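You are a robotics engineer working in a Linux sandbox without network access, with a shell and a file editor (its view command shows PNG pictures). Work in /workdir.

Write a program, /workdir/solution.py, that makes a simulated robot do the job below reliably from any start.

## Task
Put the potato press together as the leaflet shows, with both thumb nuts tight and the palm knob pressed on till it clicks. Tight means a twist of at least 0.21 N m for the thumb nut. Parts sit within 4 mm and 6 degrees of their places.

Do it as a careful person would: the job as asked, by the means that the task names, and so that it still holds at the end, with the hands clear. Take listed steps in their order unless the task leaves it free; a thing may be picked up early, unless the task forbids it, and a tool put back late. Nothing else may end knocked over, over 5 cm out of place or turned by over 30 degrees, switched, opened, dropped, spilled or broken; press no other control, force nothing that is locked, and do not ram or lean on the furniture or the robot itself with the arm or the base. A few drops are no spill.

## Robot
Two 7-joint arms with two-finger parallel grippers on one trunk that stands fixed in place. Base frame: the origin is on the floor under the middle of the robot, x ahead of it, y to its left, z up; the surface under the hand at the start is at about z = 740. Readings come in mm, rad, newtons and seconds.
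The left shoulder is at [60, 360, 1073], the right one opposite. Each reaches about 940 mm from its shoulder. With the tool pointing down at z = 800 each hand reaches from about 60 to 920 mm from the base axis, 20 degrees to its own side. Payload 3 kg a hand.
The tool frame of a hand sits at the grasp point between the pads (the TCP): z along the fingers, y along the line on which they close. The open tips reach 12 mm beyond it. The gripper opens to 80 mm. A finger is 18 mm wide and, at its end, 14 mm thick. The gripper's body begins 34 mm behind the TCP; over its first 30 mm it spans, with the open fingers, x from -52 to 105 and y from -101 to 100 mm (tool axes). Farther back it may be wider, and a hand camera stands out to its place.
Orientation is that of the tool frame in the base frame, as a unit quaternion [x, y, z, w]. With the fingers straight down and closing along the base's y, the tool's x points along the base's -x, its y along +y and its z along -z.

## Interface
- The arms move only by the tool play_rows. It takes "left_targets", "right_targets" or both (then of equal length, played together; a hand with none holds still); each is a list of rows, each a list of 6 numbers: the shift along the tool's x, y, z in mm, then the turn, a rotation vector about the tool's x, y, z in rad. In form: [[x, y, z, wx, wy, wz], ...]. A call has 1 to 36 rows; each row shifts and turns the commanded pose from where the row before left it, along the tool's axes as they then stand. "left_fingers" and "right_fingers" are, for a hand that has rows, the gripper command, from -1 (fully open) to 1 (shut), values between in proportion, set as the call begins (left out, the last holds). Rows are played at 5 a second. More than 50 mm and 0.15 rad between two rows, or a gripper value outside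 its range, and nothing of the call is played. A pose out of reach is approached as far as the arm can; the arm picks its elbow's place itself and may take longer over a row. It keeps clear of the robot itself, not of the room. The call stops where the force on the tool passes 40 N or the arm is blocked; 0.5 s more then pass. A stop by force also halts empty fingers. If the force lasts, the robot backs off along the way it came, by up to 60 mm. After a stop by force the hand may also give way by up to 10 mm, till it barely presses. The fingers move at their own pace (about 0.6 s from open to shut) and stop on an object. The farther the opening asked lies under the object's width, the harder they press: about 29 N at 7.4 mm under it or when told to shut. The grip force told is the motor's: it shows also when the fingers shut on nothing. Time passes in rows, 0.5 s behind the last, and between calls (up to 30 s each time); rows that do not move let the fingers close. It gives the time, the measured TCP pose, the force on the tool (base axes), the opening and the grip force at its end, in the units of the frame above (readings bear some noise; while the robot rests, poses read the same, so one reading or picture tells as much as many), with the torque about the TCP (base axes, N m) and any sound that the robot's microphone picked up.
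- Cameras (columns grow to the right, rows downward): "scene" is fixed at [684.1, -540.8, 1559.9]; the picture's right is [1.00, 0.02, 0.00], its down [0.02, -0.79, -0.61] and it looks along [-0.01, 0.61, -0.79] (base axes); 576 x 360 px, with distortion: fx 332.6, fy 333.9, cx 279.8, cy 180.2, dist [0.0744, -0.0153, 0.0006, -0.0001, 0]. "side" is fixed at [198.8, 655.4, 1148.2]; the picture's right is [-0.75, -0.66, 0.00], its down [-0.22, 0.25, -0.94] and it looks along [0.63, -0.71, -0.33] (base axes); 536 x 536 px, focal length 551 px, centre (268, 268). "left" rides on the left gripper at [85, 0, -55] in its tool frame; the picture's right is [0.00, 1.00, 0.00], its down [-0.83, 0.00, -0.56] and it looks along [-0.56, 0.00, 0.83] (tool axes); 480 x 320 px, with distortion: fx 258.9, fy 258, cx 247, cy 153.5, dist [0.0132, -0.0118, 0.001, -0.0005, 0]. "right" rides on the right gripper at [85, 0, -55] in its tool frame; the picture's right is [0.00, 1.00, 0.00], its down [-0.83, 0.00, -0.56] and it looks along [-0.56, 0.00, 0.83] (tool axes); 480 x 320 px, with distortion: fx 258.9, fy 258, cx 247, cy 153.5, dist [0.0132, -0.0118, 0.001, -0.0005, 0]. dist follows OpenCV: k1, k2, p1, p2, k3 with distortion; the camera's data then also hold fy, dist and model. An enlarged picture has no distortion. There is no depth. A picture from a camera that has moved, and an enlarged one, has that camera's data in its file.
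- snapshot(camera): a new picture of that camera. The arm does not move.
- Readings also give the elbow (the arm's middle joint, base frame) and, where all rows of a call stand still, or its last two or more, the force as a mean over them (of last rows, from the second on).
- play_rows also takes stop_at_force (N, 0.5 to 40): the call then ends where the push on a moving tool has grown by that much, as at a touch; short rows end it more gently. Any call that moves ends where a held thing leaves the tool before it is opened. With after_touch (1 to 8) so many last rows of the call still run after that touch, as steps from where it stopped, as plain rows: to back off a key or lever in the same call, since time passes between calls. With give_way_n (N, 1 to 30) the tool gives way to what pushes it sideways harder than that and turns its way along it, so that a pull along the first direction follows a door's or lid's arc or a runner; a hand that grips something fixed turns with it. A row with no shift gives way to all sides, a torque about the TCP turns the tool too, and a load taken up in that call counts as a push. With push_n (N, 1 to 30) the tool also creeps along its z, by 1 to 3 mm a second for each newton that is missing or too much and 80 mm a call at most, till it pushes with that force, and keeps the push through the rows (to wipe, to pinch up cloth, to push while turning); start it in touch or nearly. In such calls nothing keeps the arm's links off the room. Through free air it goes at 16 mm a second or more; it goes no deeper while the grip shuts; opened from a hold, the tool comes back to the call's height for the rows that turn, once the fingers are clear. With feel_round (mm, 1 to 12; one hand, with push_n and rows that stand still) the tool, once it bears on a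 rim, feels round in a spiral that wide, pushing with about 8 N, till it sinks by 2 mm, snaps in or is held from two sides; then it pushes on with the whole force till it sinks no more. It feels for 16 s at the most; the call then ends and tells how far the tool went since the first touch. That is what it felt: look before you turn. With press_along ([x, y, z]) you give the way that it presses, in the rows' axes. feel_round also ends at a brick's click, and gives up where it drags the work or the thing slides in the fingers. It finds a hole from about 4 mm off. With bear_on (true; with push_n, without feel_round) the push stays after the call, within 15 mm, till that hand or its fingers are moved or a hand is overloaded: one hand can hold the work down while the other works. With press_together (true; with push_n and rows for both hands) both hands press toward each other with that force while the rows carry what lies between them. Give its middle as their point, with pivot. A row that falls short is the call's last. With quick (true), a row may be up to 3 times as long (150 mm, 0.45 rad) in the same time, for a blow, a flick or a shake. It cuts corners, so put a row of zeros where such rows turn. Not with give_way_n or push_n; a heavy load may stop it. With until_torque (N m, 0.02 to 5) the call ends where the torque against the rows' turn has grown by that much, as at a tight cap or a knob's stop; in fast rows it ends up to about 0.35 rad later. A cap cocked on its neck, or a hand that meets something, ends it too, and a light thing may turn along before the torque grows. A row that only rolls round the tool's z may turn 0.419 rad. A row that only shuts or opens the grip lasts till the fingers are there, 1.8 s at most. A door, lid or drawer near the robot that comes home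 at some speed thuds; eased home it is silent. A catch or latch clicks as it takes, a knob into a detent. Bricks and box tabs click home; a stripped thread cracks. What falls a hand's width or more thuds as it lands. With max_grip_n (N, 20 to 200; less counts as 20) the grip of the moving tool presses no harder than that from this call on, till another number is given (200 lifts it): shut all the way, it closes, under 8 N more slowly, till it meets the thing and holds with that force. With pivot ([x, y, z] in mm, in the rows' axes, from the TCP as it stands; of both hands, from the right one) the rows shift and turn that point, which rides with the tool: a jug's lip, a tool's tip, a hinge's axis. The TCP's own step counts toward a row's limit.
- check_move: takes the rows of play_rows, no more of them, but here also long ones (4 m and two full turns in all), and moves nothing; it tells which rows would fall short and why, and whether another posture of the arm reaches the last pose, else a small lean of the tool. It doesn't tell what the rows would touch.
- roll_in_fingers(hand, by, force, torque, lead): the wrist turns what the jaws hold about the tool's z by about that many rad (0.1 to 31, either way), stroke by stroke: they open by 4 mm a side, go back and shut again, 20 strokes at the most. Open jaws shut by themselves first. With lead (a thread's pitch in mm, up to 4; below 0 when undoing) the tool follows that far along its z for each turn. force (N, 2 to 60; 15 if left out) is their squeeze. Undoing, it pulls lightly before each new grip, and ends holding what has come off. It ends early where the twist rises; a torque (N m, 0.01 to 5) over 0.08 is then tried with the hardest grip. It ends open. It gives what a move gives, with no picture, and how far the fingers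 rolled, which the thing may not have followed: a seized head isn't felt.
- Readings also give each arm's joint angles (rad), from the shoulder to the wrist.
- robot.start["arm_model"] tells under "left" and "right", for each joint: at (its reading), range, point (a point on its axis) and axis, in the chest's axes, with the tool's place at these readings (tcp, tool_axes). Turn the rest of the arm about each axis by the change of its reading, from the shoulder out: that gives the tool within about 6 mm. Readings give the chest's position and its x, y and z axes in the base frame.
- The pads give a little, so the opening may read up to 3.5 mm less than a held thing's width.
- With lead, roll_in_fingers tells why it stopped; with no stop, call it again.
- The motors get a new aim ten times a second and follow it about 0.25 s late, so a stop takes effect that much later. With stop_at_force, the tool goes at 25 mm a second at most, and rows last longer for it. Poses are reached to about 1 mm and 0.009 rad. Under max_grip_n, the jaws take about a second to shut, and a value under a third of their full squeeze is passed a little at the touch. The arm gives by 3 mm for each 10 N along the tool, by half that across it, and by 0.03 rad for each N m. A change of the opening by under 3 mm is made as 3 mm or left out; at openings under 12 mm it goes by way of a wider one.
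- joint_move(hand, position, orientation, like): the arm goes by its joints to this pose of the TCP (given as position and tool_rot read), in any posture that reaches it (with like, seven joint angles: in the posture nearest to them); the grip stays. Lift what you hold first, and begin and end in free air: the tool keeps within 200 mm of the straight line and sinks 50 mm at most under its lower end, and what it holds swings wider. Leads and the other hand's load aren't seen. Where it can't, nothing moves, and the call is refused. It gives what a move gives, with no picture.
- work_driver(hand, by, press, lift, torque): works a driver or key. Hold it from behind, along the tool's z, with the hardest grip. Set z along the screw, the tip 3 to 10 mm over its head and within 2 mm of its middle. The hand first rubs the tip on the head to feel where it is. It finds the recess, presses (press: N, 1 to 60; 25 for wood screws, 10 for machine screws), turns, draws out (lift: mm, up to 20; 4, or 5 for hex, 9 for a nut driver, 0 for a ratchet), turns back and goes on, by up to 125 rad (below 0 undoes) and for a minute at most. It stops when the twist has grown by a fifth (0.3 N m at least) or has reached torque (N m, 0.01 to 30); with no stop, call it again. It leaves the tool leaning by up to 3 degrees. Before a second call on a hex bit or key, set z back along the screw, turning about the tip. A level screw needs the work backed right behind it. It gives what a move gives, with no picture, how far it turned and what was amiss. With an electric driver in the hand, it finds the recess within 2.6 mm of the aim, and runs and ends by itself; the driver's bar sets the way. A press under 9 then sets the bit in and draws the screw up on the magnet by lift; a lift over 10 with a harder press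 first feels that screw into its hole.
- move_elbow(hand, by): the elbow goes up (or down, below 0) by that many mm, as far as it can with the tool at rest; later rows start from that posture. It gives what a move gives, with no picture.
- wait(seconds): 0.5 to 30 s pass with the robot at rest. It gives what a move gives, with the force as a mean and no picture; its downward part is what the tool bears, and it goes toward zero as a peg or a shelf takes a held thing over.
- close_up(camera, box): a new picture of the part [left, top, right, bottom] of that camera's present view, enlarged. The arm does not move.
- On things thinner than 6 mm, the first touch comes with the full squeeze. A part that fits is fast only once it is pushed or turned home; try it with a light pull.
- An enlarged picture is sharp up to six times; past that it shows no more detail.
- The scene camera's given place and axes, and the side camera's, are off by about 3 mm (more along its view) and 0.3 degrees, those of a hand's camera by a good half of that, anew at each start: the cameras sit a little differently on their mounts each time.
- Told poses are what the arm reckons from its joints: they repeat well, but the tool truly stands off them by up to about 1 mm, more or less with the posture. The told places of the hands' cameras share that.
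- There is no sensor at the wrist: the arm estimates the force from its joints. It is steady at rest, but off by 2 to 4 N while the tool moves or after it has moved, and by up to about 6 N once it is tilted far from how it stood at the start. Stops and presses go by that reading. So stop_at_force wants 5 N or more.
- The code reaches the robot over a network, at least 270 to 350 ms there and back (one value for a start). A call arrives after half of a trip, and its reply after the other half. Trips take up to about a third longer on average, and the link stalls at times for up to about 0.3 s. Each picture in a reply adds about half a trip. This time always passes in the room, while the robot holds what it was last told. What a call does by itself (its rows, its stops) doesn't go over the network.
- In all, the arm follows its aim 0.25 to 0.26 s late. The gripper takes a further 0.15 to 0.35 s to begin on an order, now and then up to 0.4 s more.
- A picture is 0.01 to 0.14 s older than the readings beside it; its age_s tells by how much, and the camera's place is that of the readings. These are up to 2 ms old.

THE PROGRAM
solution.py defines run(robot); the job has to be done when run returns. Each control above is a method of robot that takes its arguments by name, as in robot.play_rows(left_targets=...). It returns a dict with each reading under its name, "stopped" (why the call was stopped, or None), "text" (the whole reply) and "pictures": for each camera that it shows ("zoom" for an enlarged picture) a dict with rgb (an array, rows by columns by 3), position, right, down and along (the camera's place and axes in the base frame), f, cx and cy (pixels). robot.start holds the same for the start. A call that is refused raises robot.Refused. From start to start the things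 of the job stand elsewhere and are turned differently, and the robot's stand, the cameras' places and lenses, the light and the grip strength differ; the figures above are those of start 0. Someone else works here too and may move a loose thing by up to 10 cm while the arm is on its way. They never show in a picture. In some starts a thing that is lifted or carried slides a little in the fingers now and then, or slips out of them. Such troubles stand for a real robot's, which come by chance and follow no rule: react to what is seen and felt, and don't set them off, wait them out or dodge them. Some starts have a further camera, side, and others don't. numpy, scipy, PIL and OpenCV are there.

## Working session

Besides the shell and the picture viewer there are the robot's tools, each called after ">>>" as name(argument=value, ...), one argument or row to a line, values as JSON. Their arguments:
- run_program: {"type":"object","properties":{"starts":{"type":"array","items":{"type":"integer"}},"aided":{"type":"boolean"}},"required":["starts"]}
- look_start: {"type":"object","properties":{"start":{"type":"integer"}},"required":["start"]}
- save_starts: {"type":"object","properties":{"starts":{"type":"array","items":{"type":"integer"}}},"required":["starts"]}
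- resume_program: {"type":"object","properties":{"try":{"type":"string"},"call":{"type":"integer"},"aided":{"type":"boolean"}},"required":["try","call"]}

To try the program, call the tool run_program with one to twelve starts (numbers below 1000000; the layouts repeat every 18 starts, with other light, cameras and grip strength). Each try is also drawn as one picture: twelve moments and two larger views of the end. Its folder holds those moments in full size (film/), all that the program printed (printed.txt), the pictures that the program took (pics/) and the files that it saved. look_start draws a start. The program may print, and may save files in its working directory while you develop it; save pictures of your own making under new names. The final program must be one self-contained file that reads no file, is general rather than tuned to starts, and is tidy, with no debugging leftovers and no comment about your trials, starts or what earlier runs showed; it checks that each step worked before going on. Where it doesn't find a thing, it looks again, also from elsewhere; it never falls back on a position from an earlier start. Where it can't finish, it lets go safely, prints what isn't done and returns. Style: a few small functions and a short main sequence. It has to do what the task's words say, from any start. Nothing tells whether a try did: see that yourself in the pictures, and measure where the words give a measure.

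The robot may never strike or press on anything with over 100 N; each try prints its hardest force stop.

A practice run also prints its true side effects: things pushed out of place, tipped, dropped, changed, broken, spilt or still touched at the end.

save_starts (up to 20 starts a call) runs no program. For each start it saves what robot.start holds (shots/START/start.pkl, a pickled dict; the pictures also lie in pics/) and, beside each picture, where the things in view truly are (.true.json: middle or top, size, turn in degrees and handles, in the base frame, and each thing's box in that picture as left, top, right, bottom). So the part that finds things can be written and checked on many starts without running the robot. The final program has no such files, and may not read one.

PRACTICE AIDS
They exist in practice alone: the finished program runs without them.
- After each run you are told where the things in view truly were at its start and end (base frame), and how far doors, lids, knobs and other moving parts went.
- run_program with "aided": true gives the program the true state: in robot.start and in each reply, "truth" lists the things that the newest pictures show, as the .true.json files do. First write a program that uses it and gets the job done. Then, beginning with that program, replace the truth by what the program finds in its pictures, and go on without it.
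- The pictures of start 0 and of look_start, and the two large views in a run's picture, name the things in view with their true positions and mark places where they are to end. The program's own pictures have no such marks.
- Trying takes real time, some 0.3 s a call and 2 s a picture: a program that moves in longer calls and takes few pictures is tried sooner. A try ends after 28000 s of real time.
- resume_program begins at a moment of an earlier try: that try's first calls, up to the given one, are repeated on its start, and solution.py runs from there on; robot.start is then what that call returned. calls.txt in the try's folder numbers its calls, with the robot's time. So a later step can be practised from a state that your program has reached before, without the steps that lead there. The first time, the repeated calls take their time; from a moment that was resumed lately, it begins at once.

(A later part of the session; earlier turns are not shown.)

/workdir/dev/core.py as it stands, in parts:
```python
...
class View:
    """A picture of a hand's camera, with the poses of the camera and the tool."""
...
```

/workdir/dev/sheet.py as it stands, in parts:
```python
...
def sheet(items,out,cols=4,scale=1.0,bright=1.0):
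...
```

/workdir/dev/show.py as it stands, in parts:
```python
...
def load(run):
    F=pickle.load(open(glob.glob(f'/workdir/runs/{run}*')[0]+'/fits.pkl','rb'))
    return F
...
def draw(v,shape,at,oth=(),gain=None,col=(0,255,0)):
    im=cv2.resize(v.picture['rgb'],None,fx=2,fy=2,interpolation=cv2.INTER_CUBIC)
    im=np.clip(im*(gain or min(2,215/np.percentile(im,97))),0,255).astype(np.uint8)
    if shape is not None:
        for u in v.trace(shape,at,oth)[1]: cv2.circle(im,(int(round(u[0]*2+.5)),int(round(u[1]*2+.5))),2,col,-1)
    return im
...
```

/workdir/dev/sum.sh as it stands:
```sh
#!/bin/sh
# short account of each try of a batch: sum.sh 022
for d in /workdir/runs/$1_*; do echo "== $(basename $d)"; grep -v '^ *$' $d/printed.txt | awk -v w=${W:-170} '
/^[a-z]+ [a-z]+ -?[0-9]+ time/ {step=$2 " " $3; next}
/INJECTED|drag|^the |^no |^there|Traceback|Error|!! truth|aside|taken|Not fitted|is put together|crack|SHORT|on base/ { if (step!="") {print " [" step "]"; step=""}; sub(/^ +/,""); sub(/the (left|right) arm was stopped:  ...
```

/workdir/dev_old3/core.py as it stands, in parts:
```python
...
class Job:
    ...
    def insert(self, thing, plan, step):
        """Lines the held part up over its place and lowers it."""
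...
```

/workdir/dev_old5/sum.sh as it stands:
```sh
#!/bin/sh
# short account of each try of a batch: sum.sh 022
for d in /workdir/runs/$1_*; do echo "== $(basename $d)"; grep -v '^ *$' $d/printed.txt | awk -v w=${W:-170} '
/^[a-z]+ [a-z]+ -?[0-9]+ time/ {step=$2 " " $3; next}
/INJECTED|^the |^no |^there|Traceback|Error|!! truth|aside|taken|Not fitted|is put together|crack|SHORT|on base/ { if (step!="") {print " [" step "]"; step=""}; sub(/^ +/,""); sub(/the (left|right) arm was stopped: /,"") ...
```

>>> run_program(
  starts=[53,54,56,57,59,60],
  aided=true,
)

```text
start 53: the program ran to its end; ended at 1783 s after 595 calls; force stops 0; side effects: none; picture: runs/025_start53/film.png
truly, at the start (base frame, mm): press base middle [756.0, -10.0, 825.0], turned -91.0 degrees; mash cup middle [643.0, 184.0, 759.0], turned -95.0 degrees; spacer sleeve middle [657.0, 369.0, 761.0], turned -68.0 degrees; spacer sleeve middle [706.0, 355.0, 761.0], turned 137.0 degrees; hopper cradle middle [640.0, 23.0, 746.0], turned -92.0 degrees; ricing disc middle [677.0, 279.0, 761.0], turned -74.0 degrees; hopper tube middle [586.0, 299.0, 770.0], turned -106.0 degrees; press plunger middle [761.0, 282.0, 797.0], turned -1.0 degrees; bridge bar middle [549.0, 105.0, 746.0], turned -103.0 degrees; buffer ring middle [621.0, -270.0, 744.0], turned 62.0 degrees; thumb nut middle [704.0, -280.0, 747.0], turned 110.0 degrees; thumb nut middle [775.0, -165.0, 747.0], turned -151.0 degrees; palm knob middle [607.0, -109.0, 752.0], turned 15.0 degrees; disc rest middle [677.0, 279.0, 750.0], turned -74.0 degrees; rack rod middle [695.0, 463.0, 762.0], turned 0.0 degrees; rack rod middle [695.0, 496.0, 762.0], turned 0.0 degrees
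truly, at the end (base frame, mm): press base middle [755.0, -10.0, 825.0], turned -91.0 degrees; mash cup middle [755.0, -10.0, 769.0], turned -121.0 degrees; spacer sleeve middle [756.0, 60.0, 777.0], turned -113.0 degrees; spacer sleeve middle [754.0, -80.0, 777.0], turned 150.0 degrees; hopper cradle middle [755.0, -9.0, 804.0], turned -90.0 degrees; ricing disc middle [755.0, -9.0, 802.0], turned -91.0 degrees; hopper tube middle [755.0, -9.0, 833.0], turned -147.0 degrees; press plunger middle [755.0, -10.0, 861.0], turned -20.0 degrees; bridge bar middle [755.0, -9.0, 892.0], turned -91.0 degrees; buffer ring middle [756.0, -9.0, 902.0], turned 76.0 degrees; thumb nut middle [755.0, -80.0, 905.0], turned 111.0 degrees; thumb nut middle [756.0, 60.0, 905.0], turned -158.0 degrees; palm knob middle [755.0, -10.0, 920.0], turned 24.0 degrees; rack rod middle [695.0, 463.0, 762.0], turned 0.0 degrees; rack rod middle [695.0, 496.0, 762.0], turned 0.0 degrees; rack rod middle [695.0, 529.0, 762.0], turned 0.0 degrees

start 54: the program ran to its end; ended at 1476 s after 500 calls; force stops 0; side effects: none; picture: runs/025_start54/film.png
truly, at the start (base frame, mm): press base middle [756.0, -17.0, 825.0], turned -93.0 degrees; mash cup middle [918.0, 254.0, 759.0], turned 116.0 degrees; spacer sleeve middle [826.0, 310.0, 761.0], turned -58.0 degrees; spacer sleeve middle [778.0, 251.0, 761.0], turned -17.0 degrees; hopper cradle middle [640.0, -5.0, 746.0], turned -92.0 degrees; ricing disc middle [679.0, 180.0, 761.0], turned -100.0 degrees; hopper tube middle [734.0, 335.0, 770.0], turned 166.0 degrees; press plunger middle [558.0, 280.0, 797.0], turned -28.0 degrees; bridge bar middle [539.0, 81.0, 746.0], turned -70.0 degrees; buffer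 ring middle [764.0, -192.0, 744.0], turned 172.0 degrees; thumb nut middle [555.0, -126.0, 747.0], turned 96.0 degrees; thumb nut middle [589.0, -263.0, 747.0], turned 53.0 degrees; palm knob middle [683.0, -296.0, 752.0], turned -140.0 degrees; disc rest middle [679.0, 180.0, 750.0], turned -100.0 degrees; rack rod middle [695.0, 413.0, 762.0], turned 0.0 degrees; rack rod middle [695.0, 446.0, 762.0], turned 0.0 degrees
truly, at the end (base frame, mm): press base middle [756.0, -17.0, 825.0], turned -93.0 degrees; mash cup middle [756.0, -17.0, 769.0], turned 133.0 degrees; spacer sleeve middle [759.0, 53.0, 777.0], turned -79.0 degrees; spacer sleeve middle [752.0, -87.0, 777.0], turned -111.0 degrees; hopper cradle middle [755.0, -18.0, 804.0], turned -93.0 degrees; ricing disc middle [755.0, -17.0, 802.0], turned -113.0 degrees; hopper tube middle [755.0, -18.0, 833.0], turned 118.0 degrees; press plunger middle [755.0, -18.0, 861.0], turned -46.0 degrees; bridge bar middle [756.0, -17.0, 892.0], turned -94.0 degrees; buffer ring middle [756.0, -17.0, 902.0], turned 170.0 degrees; thumb nut middle [760.0, 53.0, 905.0], turned -35.0 degrees; thumb nut middle [752.0, -87.0, 905.0], turned 46.0 degrees; palm knob middle [755.0, -18.0, 920.0], turned -124.0 degrees; rack rod middle [695.0, 413.0, 762.0], turned 0.0 degrees; rack rod middle [695.0, 446.0, 762.0], turned 0.0 degrees; rack rod middle [695.0, 479.0, 762.0], turned 0.0 degrees

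start 56: the program ran to its end; ended at 2077 s after 769 calls; force stops 0; side effects: roast rod2 was pushed out of place; roast rod1 was pushed out of place; roast rod0 was pushed out of place; picture: runs/025_start56/film.png
truly, at the start (base frame, mm): press base middle [764.0, -66.0, 825.0], turned -93.0 degrees; mash cup middle [704.0, 145.0, 759.0], turned -137.0 degrees; spacer sleeve middle [555.0, 169.0, 761.0], turned 85.0 degrees; spacer sleeve middle [590.0, 337.0, 761.0], turned -8.0 degrees; hopper cradle middle [643.0, -5.0, 746.0], turned -84.0 degrees; ricing disc middle [636.0, 274.0, 761.0], turned -89.0 degrees; hopper tube middle [775.0, 275.0, 770.0], turned -105.0 degrees; press plunger middle [865.0, 259.0, 797.0], turned -65.0 degrees; bridge bar middle [555.0, -97.0, 746.0], turned -92.0 degrees; buffer ring middle [633.0, -225.0, 744.0], turned 39.0 degrees; thumb nut middle [620.0, -318.0, 747.0], turned -5.0 degrees; thumb nut middle [702.0, -214.0, 747.0], turned -65.0 degrees; palm knob middle [733.0, -304.0, 752.0], turned 96.0 degrees; disc rest middle [636.0, 274.0, 750.0], turned -89.0 degrees; rack rod middle [695.0, 413.0, 762.0], turned 0.0 degrees; rack rod middle [695.0, 446.0, 762.0], turned 0.0 degrees
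truly, at the end (base frame, mm): press base middle [764.0, -66.0, 825.0], turned -93.0 degrees; mash cup middle [764.0, -67.0, 769.0], turned -130.0 degrees; spacer sleeve middle [760.0, -136.0, 777.0], turned 56.0 degrees; spacer sleeve middle [768.0, 3.0, 777.0], turned -75.0 degrees; hopper cradle middle [763.0, -67.0, 804.0], turned 87.0 degrees; ricing disc middle [763.0, -66.0, 802.0], turned -132.0 degrees; hopper tube middle [763.0, -67.0, 834.0], turned -150.0 degrees; press plunger middle [763.0, -68.0, 861.0], turned -58.0 degrees; bridge bar middle [687.0, -81.0, 754.0], turned -84.0 degrees; buffer ring middle [633.0, -225.0, 744.0], turned 39.0 degrees; thumb nut middle [620.0, -318.0, 747.0], turned -5.0 degrees; thumb nut middle [702.0, -214.0, 747.0], turned -65.0 degrees; palm knob middle [733.0, -304.0, 752.0], turned 96.0 degrees; rack rod middle [687.0, 420.0, 765.0], turned 5.0 degrees; rack rod middle [695.0, 441.0, 768.0], turned -8.0 degrees; rack rod middle [693.0, 491.0, 766.0], turned 6.0 degrees

start 57: the program ran to its end; ended at 1392 s after 389 calls; force stops 0; side effects: none; picture: runs/025_start57/film.png
truly, at the start (base frame, mm): press base middle [765.0, -20.0, 825.0], turned -90.0 degrees; mash cup middle [748.0, 131.0, 759.0], turned 1.0 degrees; spacer sleeve middle [930.0, 253.0, 761.0], turned -4.0 degrees; spacer sleeve middle [573.0, 345.0, 761.0], turned 4.0 degrees; hopper cradle middle [636.0, -7.0, 746.0], turned -78.0 degrees; ricing disc middle [699.0, 263.0, 761.0], turned -84.0 degrees; hopper tube middle [587.0, 204.0, 770.0], turned -58.0 degrees; press plunger middle [770.0, -191.0, 797.0], turned -78.0 degrees; bridge bar middle [542.0, -2.0, 746.0], turned 93.0 degrees; buffer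 ring middle [699.0, -298.0, 744.0], turned -159.0 degrees; thumb nut middle [697.0, -166.0, 747.0], turned 99.0 degrees; thumb nut middle [788.0, -318.0, 747.0], turned 40.0 degrees; palm knob middle [546.0, -243.0, 752.0], turned 153.0 degrees; disc rest middle [699.0, 263.0, 750.0], turned -84.0 degrees; rack rod middle [695.0, 413.0, 762.0], turned 0.0 degrees; rack rod middle [695.0, 446.0, 762.0], turned 0.0 degrees
truly, at the end (base frame, mm): press base middle [765.0, -20.0, 825.0], turned -90.0 degrees; mash cup middle [748.0, 131.0, 759.0], turned 1.0 degrees; spacer sleeve middle [906.0, 128.0, 764.0], turned 30.0 degrees; spacer sleeve middle [765.0, -90.0, 777.0], turned -16.0 degrees; hopper cradle middle [636.0, -7.0, 746.0], turned -78.0 degrees; ricing disc middle [699.0, 263.0, 761.0], turned -84.0 degrees; hopper tube middle [587.0, 204.0, 770.0], turned -58.0 degrees; press plunger middle [770.0, -191.0, 797.0], turned -78.0 degrees; bridge bar middle [542.0, -2.0, 746.0], turned 93.0 degrees; buffer ring middle [699.0, -298.0, 744.0], turned -159.0 degrees; thumb nut middle [697.0, -166.0, 747.0], turned 99.0 degrees; thumb nut middle [788.0, -318.0, 747.0], turned 40.0 degrees; palm knob middle [546.0, -243.0, 752.0], turned 153.0 degrees; rack rod middle [695.0, 413.0, 762.0], turned 0.0 degrees; rack rod middle [695.0, 446.0, 762.0], turned 0.0 degrees; rack rod middle [695.0, 479.0, 762.0], turned 0.0 degrees

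start 59: the program ran to its end; ended at 1554 s after 534 calls; force stops 0; side effects: none; picture: runs/025_start59/film.png
truly, at the start (base frame, mm): press base middle [769.0, -42.0, 825.0], turned -90.0 degrees; mash cup middle [596.0, 198.0, 759.0], turned -158.0 degrees; spacer sleeve middle [802.0, 277.0, 761.0], turned 6.0 degrees; spacer sleeve middle [932.0, 257.0, 761.0], turned 95.0 degrees; hopper cradle middle [570.0, 78.0, 746.0], turned -178.0 degrees; ricing disc middle [680.0, 250.0, 761.0], turned -90.0 degrees; hopper tube middle [555.0, 330.0, 770.0], turned 93.0 degrees; press plunger middle [757.0, 200.0, 797.0], turned -166.0 degrees; bridge bar middle [570.0, -112.0, 746.0], turned -53.0 degrees; buffer ring middle [735.0, -182.0, 744.0], turned -94.0 degrees; thumb nut middle [707.0, -339.0, 747.0], turned 156.0 degrees; thumb nut middle [618.0, -356.0, 747.0], turned -82.0 degrees; palm knob middle [708.0, -248.0, 752.0], turned -168.0 degrees; disc rest middle [680.0, 250.0, 750.0], turned -90.0 degrees; rack rod middle [695.0, 413.0, 762.0], turned 0.0 degrees; rack rod middle [695.0, 446.0, 762.0], turned 0.0 degrees
truly, at the end (base frame, mm): press base middle [769.0, -42.0, 825.0], turned -91.0 degrees; mash cup middle [768.0, -43.0, 770.0], turned -164.0 degrees; spacer sleeve middle [768.0, -113.0, 777.0], turned 32.0 degrees; spacer sleeve middle [769.0, 28.0, 777.0], turned -32.0 degrees; hopper cradle middle [768.0, -43.0, 804.0], turned 90.0 degrees; ricing disc middle [769.0, -43.0, 802.0], turned -125.0 degrees; hopper tube middle [769.0, -42.0, 833.0], turned 47.0 degrees; press plunger middle [922.0, 381.0, 755.0], turned 151.0 degrees; bridge bar middle [570.0, -112.0, 746.0], turned -53.0 degrees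; buffer ring middle [735.0, -182.0, 744.0], turned -94.0 degrees; thumb nut middle [707.0, -339.0, 747.0], turned 156.0 degrees; thumb nut middle [618.0, -356.0, 747.0], turned -82.0 degrees; palm knob middle [708.0, -248.0, 752.0], turned -168.0 degrees; rack rod middle [695.0, 413.0, 762.0], turned 0.0 degrees; rack rod middle [695.0, 446.0, 762.0], turned 0.0 degrees; rack rod middle [695.0, 479.0, 762.0], turned 0.0 degrees

start 60: the program ran to its end; ended at 2293 s after 782 calls; force stops 0; side effects: none; picture: runs/025_start60/film.png
truly, at the start (base frame, mm): press base middle [764.0, -7.0, 825.0], turned -87.0 degrees; mash cup middle [801.0, 302.0, 759.0], turned -77.0 degrees; spacer sleeve middle [598.0, 257.0, 761.0], turned -115.0 degrees; spacer sleeve middle [648.0, 283.0, 761.0], turned 49.0 degrees; hopper cradle middle [638.0, 5.0, 746.0], turned -88.0 degrees; ricing disc middle [711.0, 258.0, 761.0], turned -87.0 degrees; hopper tube middle [760.0, 154.0, 770.0], turned -131.0 degrees; press plunger middle [631.0, 154.0, 797.0], turned -102.0 degrees; bridge bar middle [539.0, 23.0, 746.0], turned 71.0 degrees; buffer ring middle [648.0, -341.0, 744.0], turned -81.0 degrees; thumb nut middle [812.0, -330.0, 747.0], turned -7.0 degrees; thumb nut middle [600.0, -228.0, 747.0], turned 131.0 degrees; palm knob middle [708.0, -303.0, 752.0], turned 35.0 degrees; disc rest middle [711.0, 258.0, 750.0], turned -87.0 degrees; rack rod middle [695.0, 413.0, 762.0], turned 0.0 degrees; rack rod middle [695.0, 446.0, 762.0], turned 0.0 degrees
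truly, at the end (base frame, mm): press base middle [764.0, -7.0, 825.0], turned -87.0 degrees; mash cup middle [764.0, -6.0, 769.0], turned -114.0 degrees; spacer sleeve middle [768.0, -77.0, 777.0], turned -150.0 degrees; spacer sleeve middle [759.0, 63.0, 777.0], turned -70.0 degrees; hopper cradle middle [763.0, -8.0, 804.0], turned -87.0 degrees; ricing disc middle [763.0, -7.0, 802.0], turned -119.0 degrees; hopper tube middle [763.0, -7.0, 833.0], turned -161.0 degrees; press plunger middle [763.0, -7.0, 861.0], turned -178.0 degrees; bridge bar middle [764.0, -7.0, 892.0], turned 93.0 degrees; buffer ring middle [763.0, -7.0, 902.0], turned -57.0 degrees; thumb nut middle [760.0, 63.0, 905.0], turned 19.0 degrees; thumb nut middle [768.0, -77.0, 905.0], turned 80.0 degrees; palm knob middle [763.0, -7.0, 920.0], turned -2.0 degrees; rack rod middle [695.0, 413.0, 762.0], turned 0.0 degrees; rack rod middle [695.0, 446.0, 762.0], turned 0.0 degrees; rack rod middle [695.0, 479.0, 762.0], turned 0.0 degrees
```

```bash
cd /workdir; cat /tmp/plans.txt | cut -c1-260; sed -i 's/INJECTED|^the /INJECTED|drag|^the /' dev/sum.sh; W=160 dev/sum.sh 025 | awk '{ if ($0!=p2 && $0!=p1) print; p2=p1; p1=$0 }' | head -190
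```

```text
0  sle:l-24/10h170 sle:l-6/7h75 cup:RELAY(l-30/13h160)r-0/7h150 cra:r-0/9h122 dis:l-0/15h160 tub:l-12/7h115 plu:l-12/5h75 bar:r-12/7h140 nut:r-0/4h99 nut:l-0/5h139 rin:r-6/6h171 kno:r-6/5h162 67s
1  sle:l-24/8h90 sle:l-6/7h123 cup:l-6/16h90 cra:l-0/11h146 dis:r-6/14h167 tub:l-12/7h160 plu:r-12/4h95 bar:r-12/7h145 nut:r-0/4h144 nut:RELAY(r-6/5h33)l-0/5h139 rin:r-12/7h195 kno:r-6/5h177 182s
2  sle:r-0/5h60 sle:l-12/7h60 cup:RELAY(l-0/3h30)r-0/7h110 cra:r-0/9h156 dis:l-12/19h116 tub:l-12/9h134 plu:l-24/7h115 bar:r-0/6h166 nut:r-0/4h109 nut:RELAY(r-0/3h34)l-0/7h129 rin:r-6/5h176 kno:r-6/4h192 111s
3  sle:l-24/8h80 sle:RELAY(l-42/21h110)l-6/6h105 cup:l-6/17h157 cra:r-0/10h146 dis:l-6/17h161 tub:r-12/6h120 plu:RELAY(r-0/3h35)r-12/5h125 bar:r-6/8h161 nut:r-0/4h134 nut:RELAY(r-0/3h34)l-0/6h134 rin:r-12/6h165 kno:r-12/5h116 198s
4  sle:l-6/7h150 sle:l-0/6h130 cup:l-0/6h70 cra:l-0/5h136 dis:l-0/12h120 tub:l-0/3h100 plu:l-0/3h130 bar:l30/16h184 nut:RELAY(r-0/3h34)l-0/5h184 nut:r-0/4h54 rin:r-6/5h116 kno:l-0/4h98 138s
5  sle:l-30/9h165 sle:RELAY(l-42/22h70)l-12/6h135 cup:r-0/10h140 cra:r-0/8h146 dis:l-6/18h141 tub:l-12/8h55 plu:l-24/6h160 bar:r-0/8h166 nut:r-0/4h54 nut:RELAY(r-0/3h34)l-0/7h129 rin:r-12/7h165 kno:r-6/5h177 139s
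6  sle:l-24/9h140 sle:l-6/6h80 cup:l-6/17h140 cra:r-0/9h136 dis:l-6/16h161 tub:l-12/7h133 plu:r-12/5h140 bar:r-0/8h156 nut:r-0/5h99 nut:RELAY(r-0/3h34)l-0/5h134 rin:r-12/6h110 kno:r-12/5h146 126s
7  sle:l-12/6h130 sle:l-0/6h65 cup:l-0/6h157 cra:l-0/7h136 dis:l-0/12h130 tub:l-12/6h132 plu:l-6/4h105 bar:l-0/6h166 nut:r-0/7h114 nut:l-0/7h184 rin:r-18/7h169 kno:l-6/4h142 111s
8  sle:r-18/8h110 sle:l-6/6h115 cup:l-6/17h120 cra:r-0/8h136 dis:r-6/17h141 tub:l-18/8h115 plu:l-18/5h85 bar:r-12/7h155 nut:r-0/4h54 nut:RELAY(r-0/3h34)l-0/6h129 rin:r-6/5h171 kno:l-18/6h161 158s
9  sle:r-0/6h60 sle:l-6/9h95 cup:l-0/6h152 cra:r-0/5h136 dis:l-0/13h156 tub:l-6/4h115 plu:l-6/4h138 bar:r-0/6h142 nut:r-0/4h144 nut:r-0/6h184 rin:r-6/6h186 kno:r-0/4h168 115s
10  sle:r-0/6h130 sle:l-6/7h110 cup:l-0/9h156 cra:r-0/7h146 dis:l-0/15h160 tub:l-6/7h128 plu:r-12/5h80 bar:r-12/8h165 nut:r-0/4h64 nut:RELAY(r-24/19h31)l-0/5h134 rin:r-12/6h155 kno:r-12/5h176 150s
11  sle:r-6/7h130 sle:l-0/6h70 cup:l-0/7h150 cra:r-0/10h136 dis:l-0/13h130 tub:l-6/5h133 plu:l-6/4h75 bar:l-0/7h172 nut:r-0/5h99 nut:RELAY(r-0/3h34)l-0/4h144 rin:r-12/6h170 kno:r-12/5h151 135s
12  sle:r-6/6h50 sle:l-6/6h40 cup:l-6/17h158 cra:r-0/8h146 dis:l-6/17h131 tub:l-24/17h140 plu:l-18/5h120 bar:r-6/8h136 nut:r-0/4h59 nut:RELAY(r-0/4h34)l-0/5h134 rin:r-6/6h171 kno:r-12/5h161 145s
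13  sle:l-24/8h100 sle:l-6/7h60 cup:l-6/18h154 cra:r-0/8h152 dis:l-6/16h131 tub:l-12/7h132 plu:r-12/5h110 bar:r-12/8h155 nut:r-0/4h134 nut:RELAY(r-0/3h34)l-0/5h149 rin:r-12/6h140 kno:r-12/5h91 106s
14  sle:r-6/6h80 sle:l-6/7h120 cup:l-6/21h150 cra:r-0/9h136 dis:l-0/15h140 tub:l-12/7h130 plu:l-18/5h147 bar:r-6/8h156 nut:r-0/5h69 nut:RELAY(r-0/3h34)l-0/5h134 rin:r-12/6h150 kno:r-12/5h161 91s
15  sle:r-0/6h80 sle:l-0/5h130 cup:l-0/8h155 cra:r-6/15h136 dis:l-0/14h150 tub:l-6/5h127 plu:l-12/4h105 bar:r-12/7h155 nut:r-0/4h99 nut:RELAY(r-0/3h34)l-0/4h144 rin:r-6/5h111 kno:r-6/5h177 97s
16  sle:r-6/7h130 sle:l-0/7h120 cup:l-0/8h130 cra:l-0/8h132 dis:l-0/14h171 tub:l-6/5h130 plu:l-12/4h149 bar:r-6/7h166 nut:r-0/4h89 nut:l-0/6h169 rin:r-6/5h181 kno:r-6/5h177 138s
17  sle:l-24/8h135 sle:l-6/7h60 cup:l-0/9h150 cra:l-0/11h136 dis:l-0/15h146 tub:l-12/6h105 plu:l-12/5h147 bar:r-12/7h150 nut:r-0/4h114 nut:RELAY(r-12/5h67)l-0/4h134 rin:r-6/5h126 kno:r-6/5h152 116s
== 025_start53
 [sleeve -70]
    INJECTED drop at row 5 [706. 335. 824.]
    !! truth [('sleeve', [730.0, 344.0, 751.0], 90)]
    taken 20.9 [2.4, -3.2, -0.5] [0.9, -0.1, -0.2] #11 true [0.0, -21.0] z -13 tilt 90
 [cradle 0]
    INJECTED drop at row 7 [640.  24. 890.]
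    !! truth [('sleeve', [755.0, -80.0, 777.0], 180), ('cradle', [646.0, 15.0, 746.0], 0)]
 [disc 0]
    INJECTED drop at row 8 [702. 188. 850.]
    !! truth [('sleeve', [755.0, -80.0, 777.0], 180), ('disc', [712.0, 147.0, 741.0], 0)]
 [bar 0]
    INJECTED drop at row 8 [645.  40. 910.]
    !! truth [('sleeve', [754.0, -80.0, 777.0], 180), ('bar', [680.0, 17.0, 746.0], 0)]
    drag right [680.  18. 752.] [-51.  31.   0.] 9.0 164.0 9.7
    dragged [-48.2  31.6   0.8] [2.1, -1.7, 5.2] {'time': 924.3}
    no hand can take the bridge bar
    !! truth [('sleeve', [754.0, -80.0, 777.0], 180), ('bar', [630.0, 48.0, 746.0], 0)]
    drag left [629.  48. 752.] [-59.  13.   0.] -45.0 180.0 1.4
    dragged [-57.3  12.2  -0.1] [0.9, 0.9, 6.9] {'time': 1021.6}
    no hand can take the bridge bar
    !! truth [('sleeve', [754.0, -80.0, 777.0], 180), ('bar', [574.0, 60.0, 746.0], 0)]
 [knob 0]
    the palm knob is not where it was
    !! truth [('sleeve', [754.0, -80.0, 777.0], 180), ('knob', [558.0, -128.0, 752.0], 0)]
    The potato press is put together.
== 025_start54
 [cup 0]
    INJECTED drop at row 7 [906. 240. 937.]
    !! truth [('cup', [879.0, 229.0, 759.0], 0)]
 [plunger 0]
    INJECTED drop at row 3 [559. 277. 865.]
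    !! truth [('plunger', [558.0, 257.0, 798.0], 0)]
 [nut -70]
    INJECTED drop at row 4 [ 572. -123.  790.]
    !! truth [('nut', [553.0, -120.0, 747.0], 180)]
    taken 29.0 [3.1, 1.0, 2.1] [0.9, -5.1, -5.4] #75 true [0.0, -7.0] z -19 tilt 90
 [ring 0]
    INJECTED drop at row 8 [ 763. -169.  920.]
    !! truth [('ring', [764.0, -192.0, 744.0], 0)]
 [knob 0]
    The potato press is put together.
== 025_start56
 [sleeve -70]
    the spacer sleeve is not where it was
    !! truth [('sleeve', [580.0, 120.0, 761.0], 0)]
 [sleeve 70]
    INJECTED drop at row 3 [590. 335. 812.]
    !! truth [('sleeve', [637.0, 335.0, 751.0], 90)]
    taken 21.1 [-0.5, -2.6, 0.3] [1.5, -1.3, 0.9] #23 true [0.0, -21.0] z -17 tilt 90
 [cradle 0]
    INJECTED drop at row 2 [644.  -6. 780.]
    !! truth [('sleeve', [768.0, 3.0, 777.0], 180), ('cradle', [643.0, -5.0, 746.0], 0)]
 [tube 0]
    INJECTED drop at row 5 [772. 250. 825.]
    !! truth [('sleeve', [768.0, 3.0, 777.0], 180), ('tube', [744.0, 207.0, 770.0], 0)]
 [plunger 0]
    INJECTED drop at row 10 [817. 112. 965.]
    !! truth [('sleeve', [768.0, 3.0, 777.0], 180), ('plunger', [757.0, 173.0, 755.0], 102)]
    taken 11.9 [-2.4, -1.7, -1.4] [-1.3, -1.4, -0.2] #78 true [-1.0, -56.0] z -31 tilt 89
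 [bar 0]
    INJECTED drop at row 5 [601. -90. 870.]
    !! truth [('sleeve', [768.0, 3.0, 777.0], 180), ('bar', [687.0, -81.0, 754.0], 90)]
    drag left [657. 441. 759.] [-30. -52.   0.] -10.0 180.0 1.4
    dragged [-30.1 -52.1   3.8] [1.9, 0.0, -0.1] {'time': 1310.9}
    no hand can take the bridge bar
    !! truth [('sleeve', [768.0, 3.0, 777.0], 180), ('bar', [687.0, -81.0, 754.0], 90)]
    the bridge bar is not in the hand
    the bridge bar is not to be seen
    Not fitted: bridge bar, thumb nut, thumb nut, buffer ring, palm knob.
== 025_start57
 [sleeve 70]
    INJECTED drop at row 7 [900. 216. 923.]
    !! truth [('sleeve', [906.0, 128.0, 764.0], 180)]
    the spacer sleeve is not to be seen
    Not fitted: spacer sleeve, mash cup, hopper cradle, ricing disc, hopper tube, press plunger, bridge bar, thumb nut, thumb nut, buffer ring, palm knob.
== 025_start59
 [sleeve 70]
    INJECTED drop at row 5 [912. 244. 854.]
    !! truth [('sleeve', [867.0, 229.0, 751.0], 90)]
    taken 21.1 [0.7, 0.6, 1.9] [-0.8, 0.2, -2.2] #17 true [1.0, -21.0] z -11 tilt 90
 [cup 0]
    INJECTED drop at row 2 [597. 197. 802.]
    !! truth [('cup', [602.0, 203.0, 759.0], 0), ('sleeve', [769.0, 28.0, 777.0], 180)]
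 [plunger 0]
    INJECTED drop at row 3 [755. 198. 877.]
    !! truth [('sleeve', [769.0, 28.0, 777.0], 180), ('plunger', [881.0, 241.0, 756.0], 102)]
    drag left [843. 219. 794.] [-60.  -6.   0.] -35.0 164.0 3.1
    dragged [-59.1  -5.4  -3.5] [-2.8, 0.6, -0.8] {'time': 780.0}
    no hand can take the press plunger
    !! truth [('sleeve', [769.0, 28.0, 777.0], 180), ('plunger', [890.0, 262.0, 756.0], 102)]
    drag left [853. 237. 794.] [-59. -10.   0.] -25.0 164.0 3.0
    dragged [-59.3 -10.3  -3.1] [-1.9, 1.9, -1.6] {'time': 896.9}
    no hand can take the press plunger
    !! truth [('sleeve', [769.0, 28.0, 777.0], 180), ('plunger', [897.0, 282.0, 756.0], 102)]
    drag left [862. 255. 794.] [-58. -13.   0.] -25.0 164.0 3.2
    dragged [-58.2 -13.4  -3.8] [-1.8, 2.4, -0.9] {'time': 1062.9}
    no hand can take the press plunger
    !! truth [('sleeve', [769.0, 28.0, 777.0], 180), ('plunger', [905.0, 306.0, 756.0], 102)]
    drag left [871. 276. 794.] [-57. -18.   0.] -29.0 164.0 3.7
    dragged [-57.3 -17.6  -2.7] [-0.8, 1.4, -1.5] {'time': 1193.7}
    no hand can take the press plunger
    !! truth [('sleeve', [769.0, 28.0, 777.0], 180), ('plunger', [910.0, 326.0, 756.0], 102)]
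    drag left [878. 294. 793.] [-57. -19.   0.] -24.0 164.0 4.1
    dragged [-57.2 -19.3  -2.8] [-0.2, 0.6, -2.4] {'time': 1307.4}
    no hand can take the press plunger
    !! truth [('sleeve', [769.0, 28.0, 777.0], 180), ('plunger', [909.0, 346.0, 755.0], 102)]
    drag left [876. 315. 794.] [-44. -41.   0.] -24.0 164.0 3.8
    dragged [-44.  -41.5  -4. ] [-0.4, 1.4, -0.6] {'time': 1408.7}
    no hand can take the press plunger
    !! truth [('sleeve', [769.0, 28.0, 777.0], 180), ('plunger', [917.0, 359.0, 755.0], 102)]
    drag left [885. 327. 794.] [-42. -43.   0.] -24.0 164.0 4.5
    dragged [-42.3 -42.9  -3.4] [-0.3, 0.6, -0.2] {'time': 1541.2}
    no hand can take the press plunger
    !! truth [('sleeve', [769.0, 28.0, 777.0], 180), ('plunger', [922.0, 381.0, 755.0], 102)]
    Not fitted: press plunger, bridge bar, thumb nut, thumb nut, buffer ring, palm knob.
== 025_start60
 [sleeve 70]
    the spacer sleeve is not where it was
    !! truth [('sleeve', [595.0, 363.0, 761.0], 0)]
    INJECTED drop at row 5 [607. 340. 813.]
    !! truth [('sleeve', [650.0, 333.0, 751.0], 90)]
    taken 20.6 [2.2, 0.4, -3.5] [1.1, 1.9, -1.8] #20 true [1.0, -21.0] z -16 tilt 90
 [tube 0]
    INJECTED drop at row 2 [758. 154. 823.]
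    !! truth [('tube', [754.0, 153.0, 770.0], 0)]
 [plunger 0]
    INJECTED drop at row 3 [633. 149. 867.]
    !! truth [('plunger', [682.0, 18.0, 756.0], 102)]
    drag left [677.  64. 794.] [-21. -56.   0.] -25.0 180.0 2.0
    dragged [-19.6 -56.7  -1.6] [1.8, 0.6, 5.1] {'time': 844.7}
    no hand can take the press plunger
    !! truth [('plunger', [662.0, -39.0, 756.0], 102)]
    drag right [658.   5. 791.] [-29.  53.   0.] 25.0 180.0 2.0
    dragged [-28.5  51.9  -0.8] [0.3, -1.2, 1.3] {'time': 966.3}
    no hand can take the press plunger
    !! truth [('plunger', [655.0, -64.0, 756.0], 102)]
    taken 11.2 [0.5, 0.3, -2.7] [-1.1, 1.7, -3.3] #75 true [1.0, -60.0] z -36 tilt 89
 [bar 0]
    INJECTED drop at row 7 [634.   8. 901.]
    !! truth [('bar', [684.0, -4.0, 746.0], 0)]
    drag right [683.  -5. 752.] [-60.   3.   0.] 5.0 164.0 6.7
    dragged [-58.6   3.2  -0.5] [3.0, 3.3, 3.9] {'time': 1351.8}
    no hand can take the bridge bar
    !! truth [('bar', [630.0, 0.0, 746.0], 0)]
 [nut -70]
    INJECTED drop at row 6 [ 643. -189.  810.]
    !! truth [('nut', [688.0, -144.0, 747.0], 180)]
    taken 28.7 [-0.8, -1.8, 3.0] [1.2, 2.5, -3.9] #109 true [1.0, 6.0] z -16 tilt 90
 [knob 0]
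    INJECTED drop at row 8 [ 724. -208.  860.]
    !! truth [('knob', [721.0, -129.0, 752.0], 0)]
    The potato press is put together.
```

```bash
cd /workdir; awk '/^bridge bar/{on=1} on' runs/025_start56/printed.txt | grep -E 'survey|examine|hunt|pick|seen|grip' | head -14 | cut -c1-260; python3 - <<'EOF'
import sys; sys.path.insert(0,'/workdir/dev')
from show import *
K=pickle.load(open('/workdir/runs/025_start56/kept.pkl','rb'))
print([(k[0],k[1]) for k in K])
k=[k for k in K if k[1]>1150][0]
V=[View(*v) for v in k[2]]
sheet([(str(i),draw(v,None,None)) for i,v in enumerate(V) if i in (2,3,4,5,6,7)],'/workdir/pics/a.png',3,1)
EOF
```

```text
   pick right [555.6 -97.6 754.3] 88.0 tilt -6.0 cost 6.4
   seen [ 0.16 -0.08 -0.  ] 0.95 [ 0.2  0.6  0.3  2.2 -0.1  0.4 -1. ]
   grip 27.7 41.4 [ 1.62 -0.5   0.22] 0.93 bias [ 0.5  0.  -0.3] [ 0.1  0.  -0. ]
survey leaflet [840. -21.] 0.94 knob [ 734. -305.] 0.89 nut [ 703. -214.] 0.87 nut [ 620. -318.] 0.83 ring [ 633. -225.] 0.77 rest [636. 275.] 0.00
   examine [([471.0, -36.0, 727.0], 8, 0.23, -425)] #90 true [216.0, -36.0] z -0 tilt 90
      hunt [704. 434. 741.] 8.0 0.55
   examine [([705.0, 432.0, 743.0], 14, 0.58, 937)] #91 true [-17.0, -515.0] z -1 tilt 90
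survey leaflet [840. -21.] 0.94 knob [ 734. -305.] 0.89 nut [ 703. -214.] 0.87 nut [ 620. -318.] 0.83 ring [ 633. -225.] 0.77 rest [636. 275.] 0.00
   examine [([668.0, 497.0, 744.0], 4, 0.63, 1124)] #92 true [23.0, -585.0] z -0 tilt 90
   pick left [667.5 496.  757.7] -0.0 tilt -3.0 cost 3.6
   seen [ 4.2  -0.97 -0.  ] 0.54 [-0.1  0.7 -0.1  2.   0.   0.5 -0.2]
survey leaflet [840. -21.] 0.94 knob [ 734. -305.] 0.89 nut [ 703. -214.] 0.87 nut [ 620. -318.] 0.83 ring [ 633. -225.] 0.77 rest [636. 275.] 0.00
   examine [([722.0, 496.0, 748.0], 4, 0.71, 1470)] #94 true [-44.0, -579.0] z -0 tilt 90
   pick left [721.6 497.  761.8] -0.0 tilt -0.0 cost 3.6
[('survey', 76.8), ('survey', 164.2), ('survey', 302.3), ('survey', 643.0), ('survey', 840.3), ('survey', 966.0), ('survey', 1212.4), ('survey', 1357.9), ('survey', 1446.5), ('survey', 1534.5), ('survey', 1624.7), ('survey', 1715.0), ('survey', 1822.4)]
```

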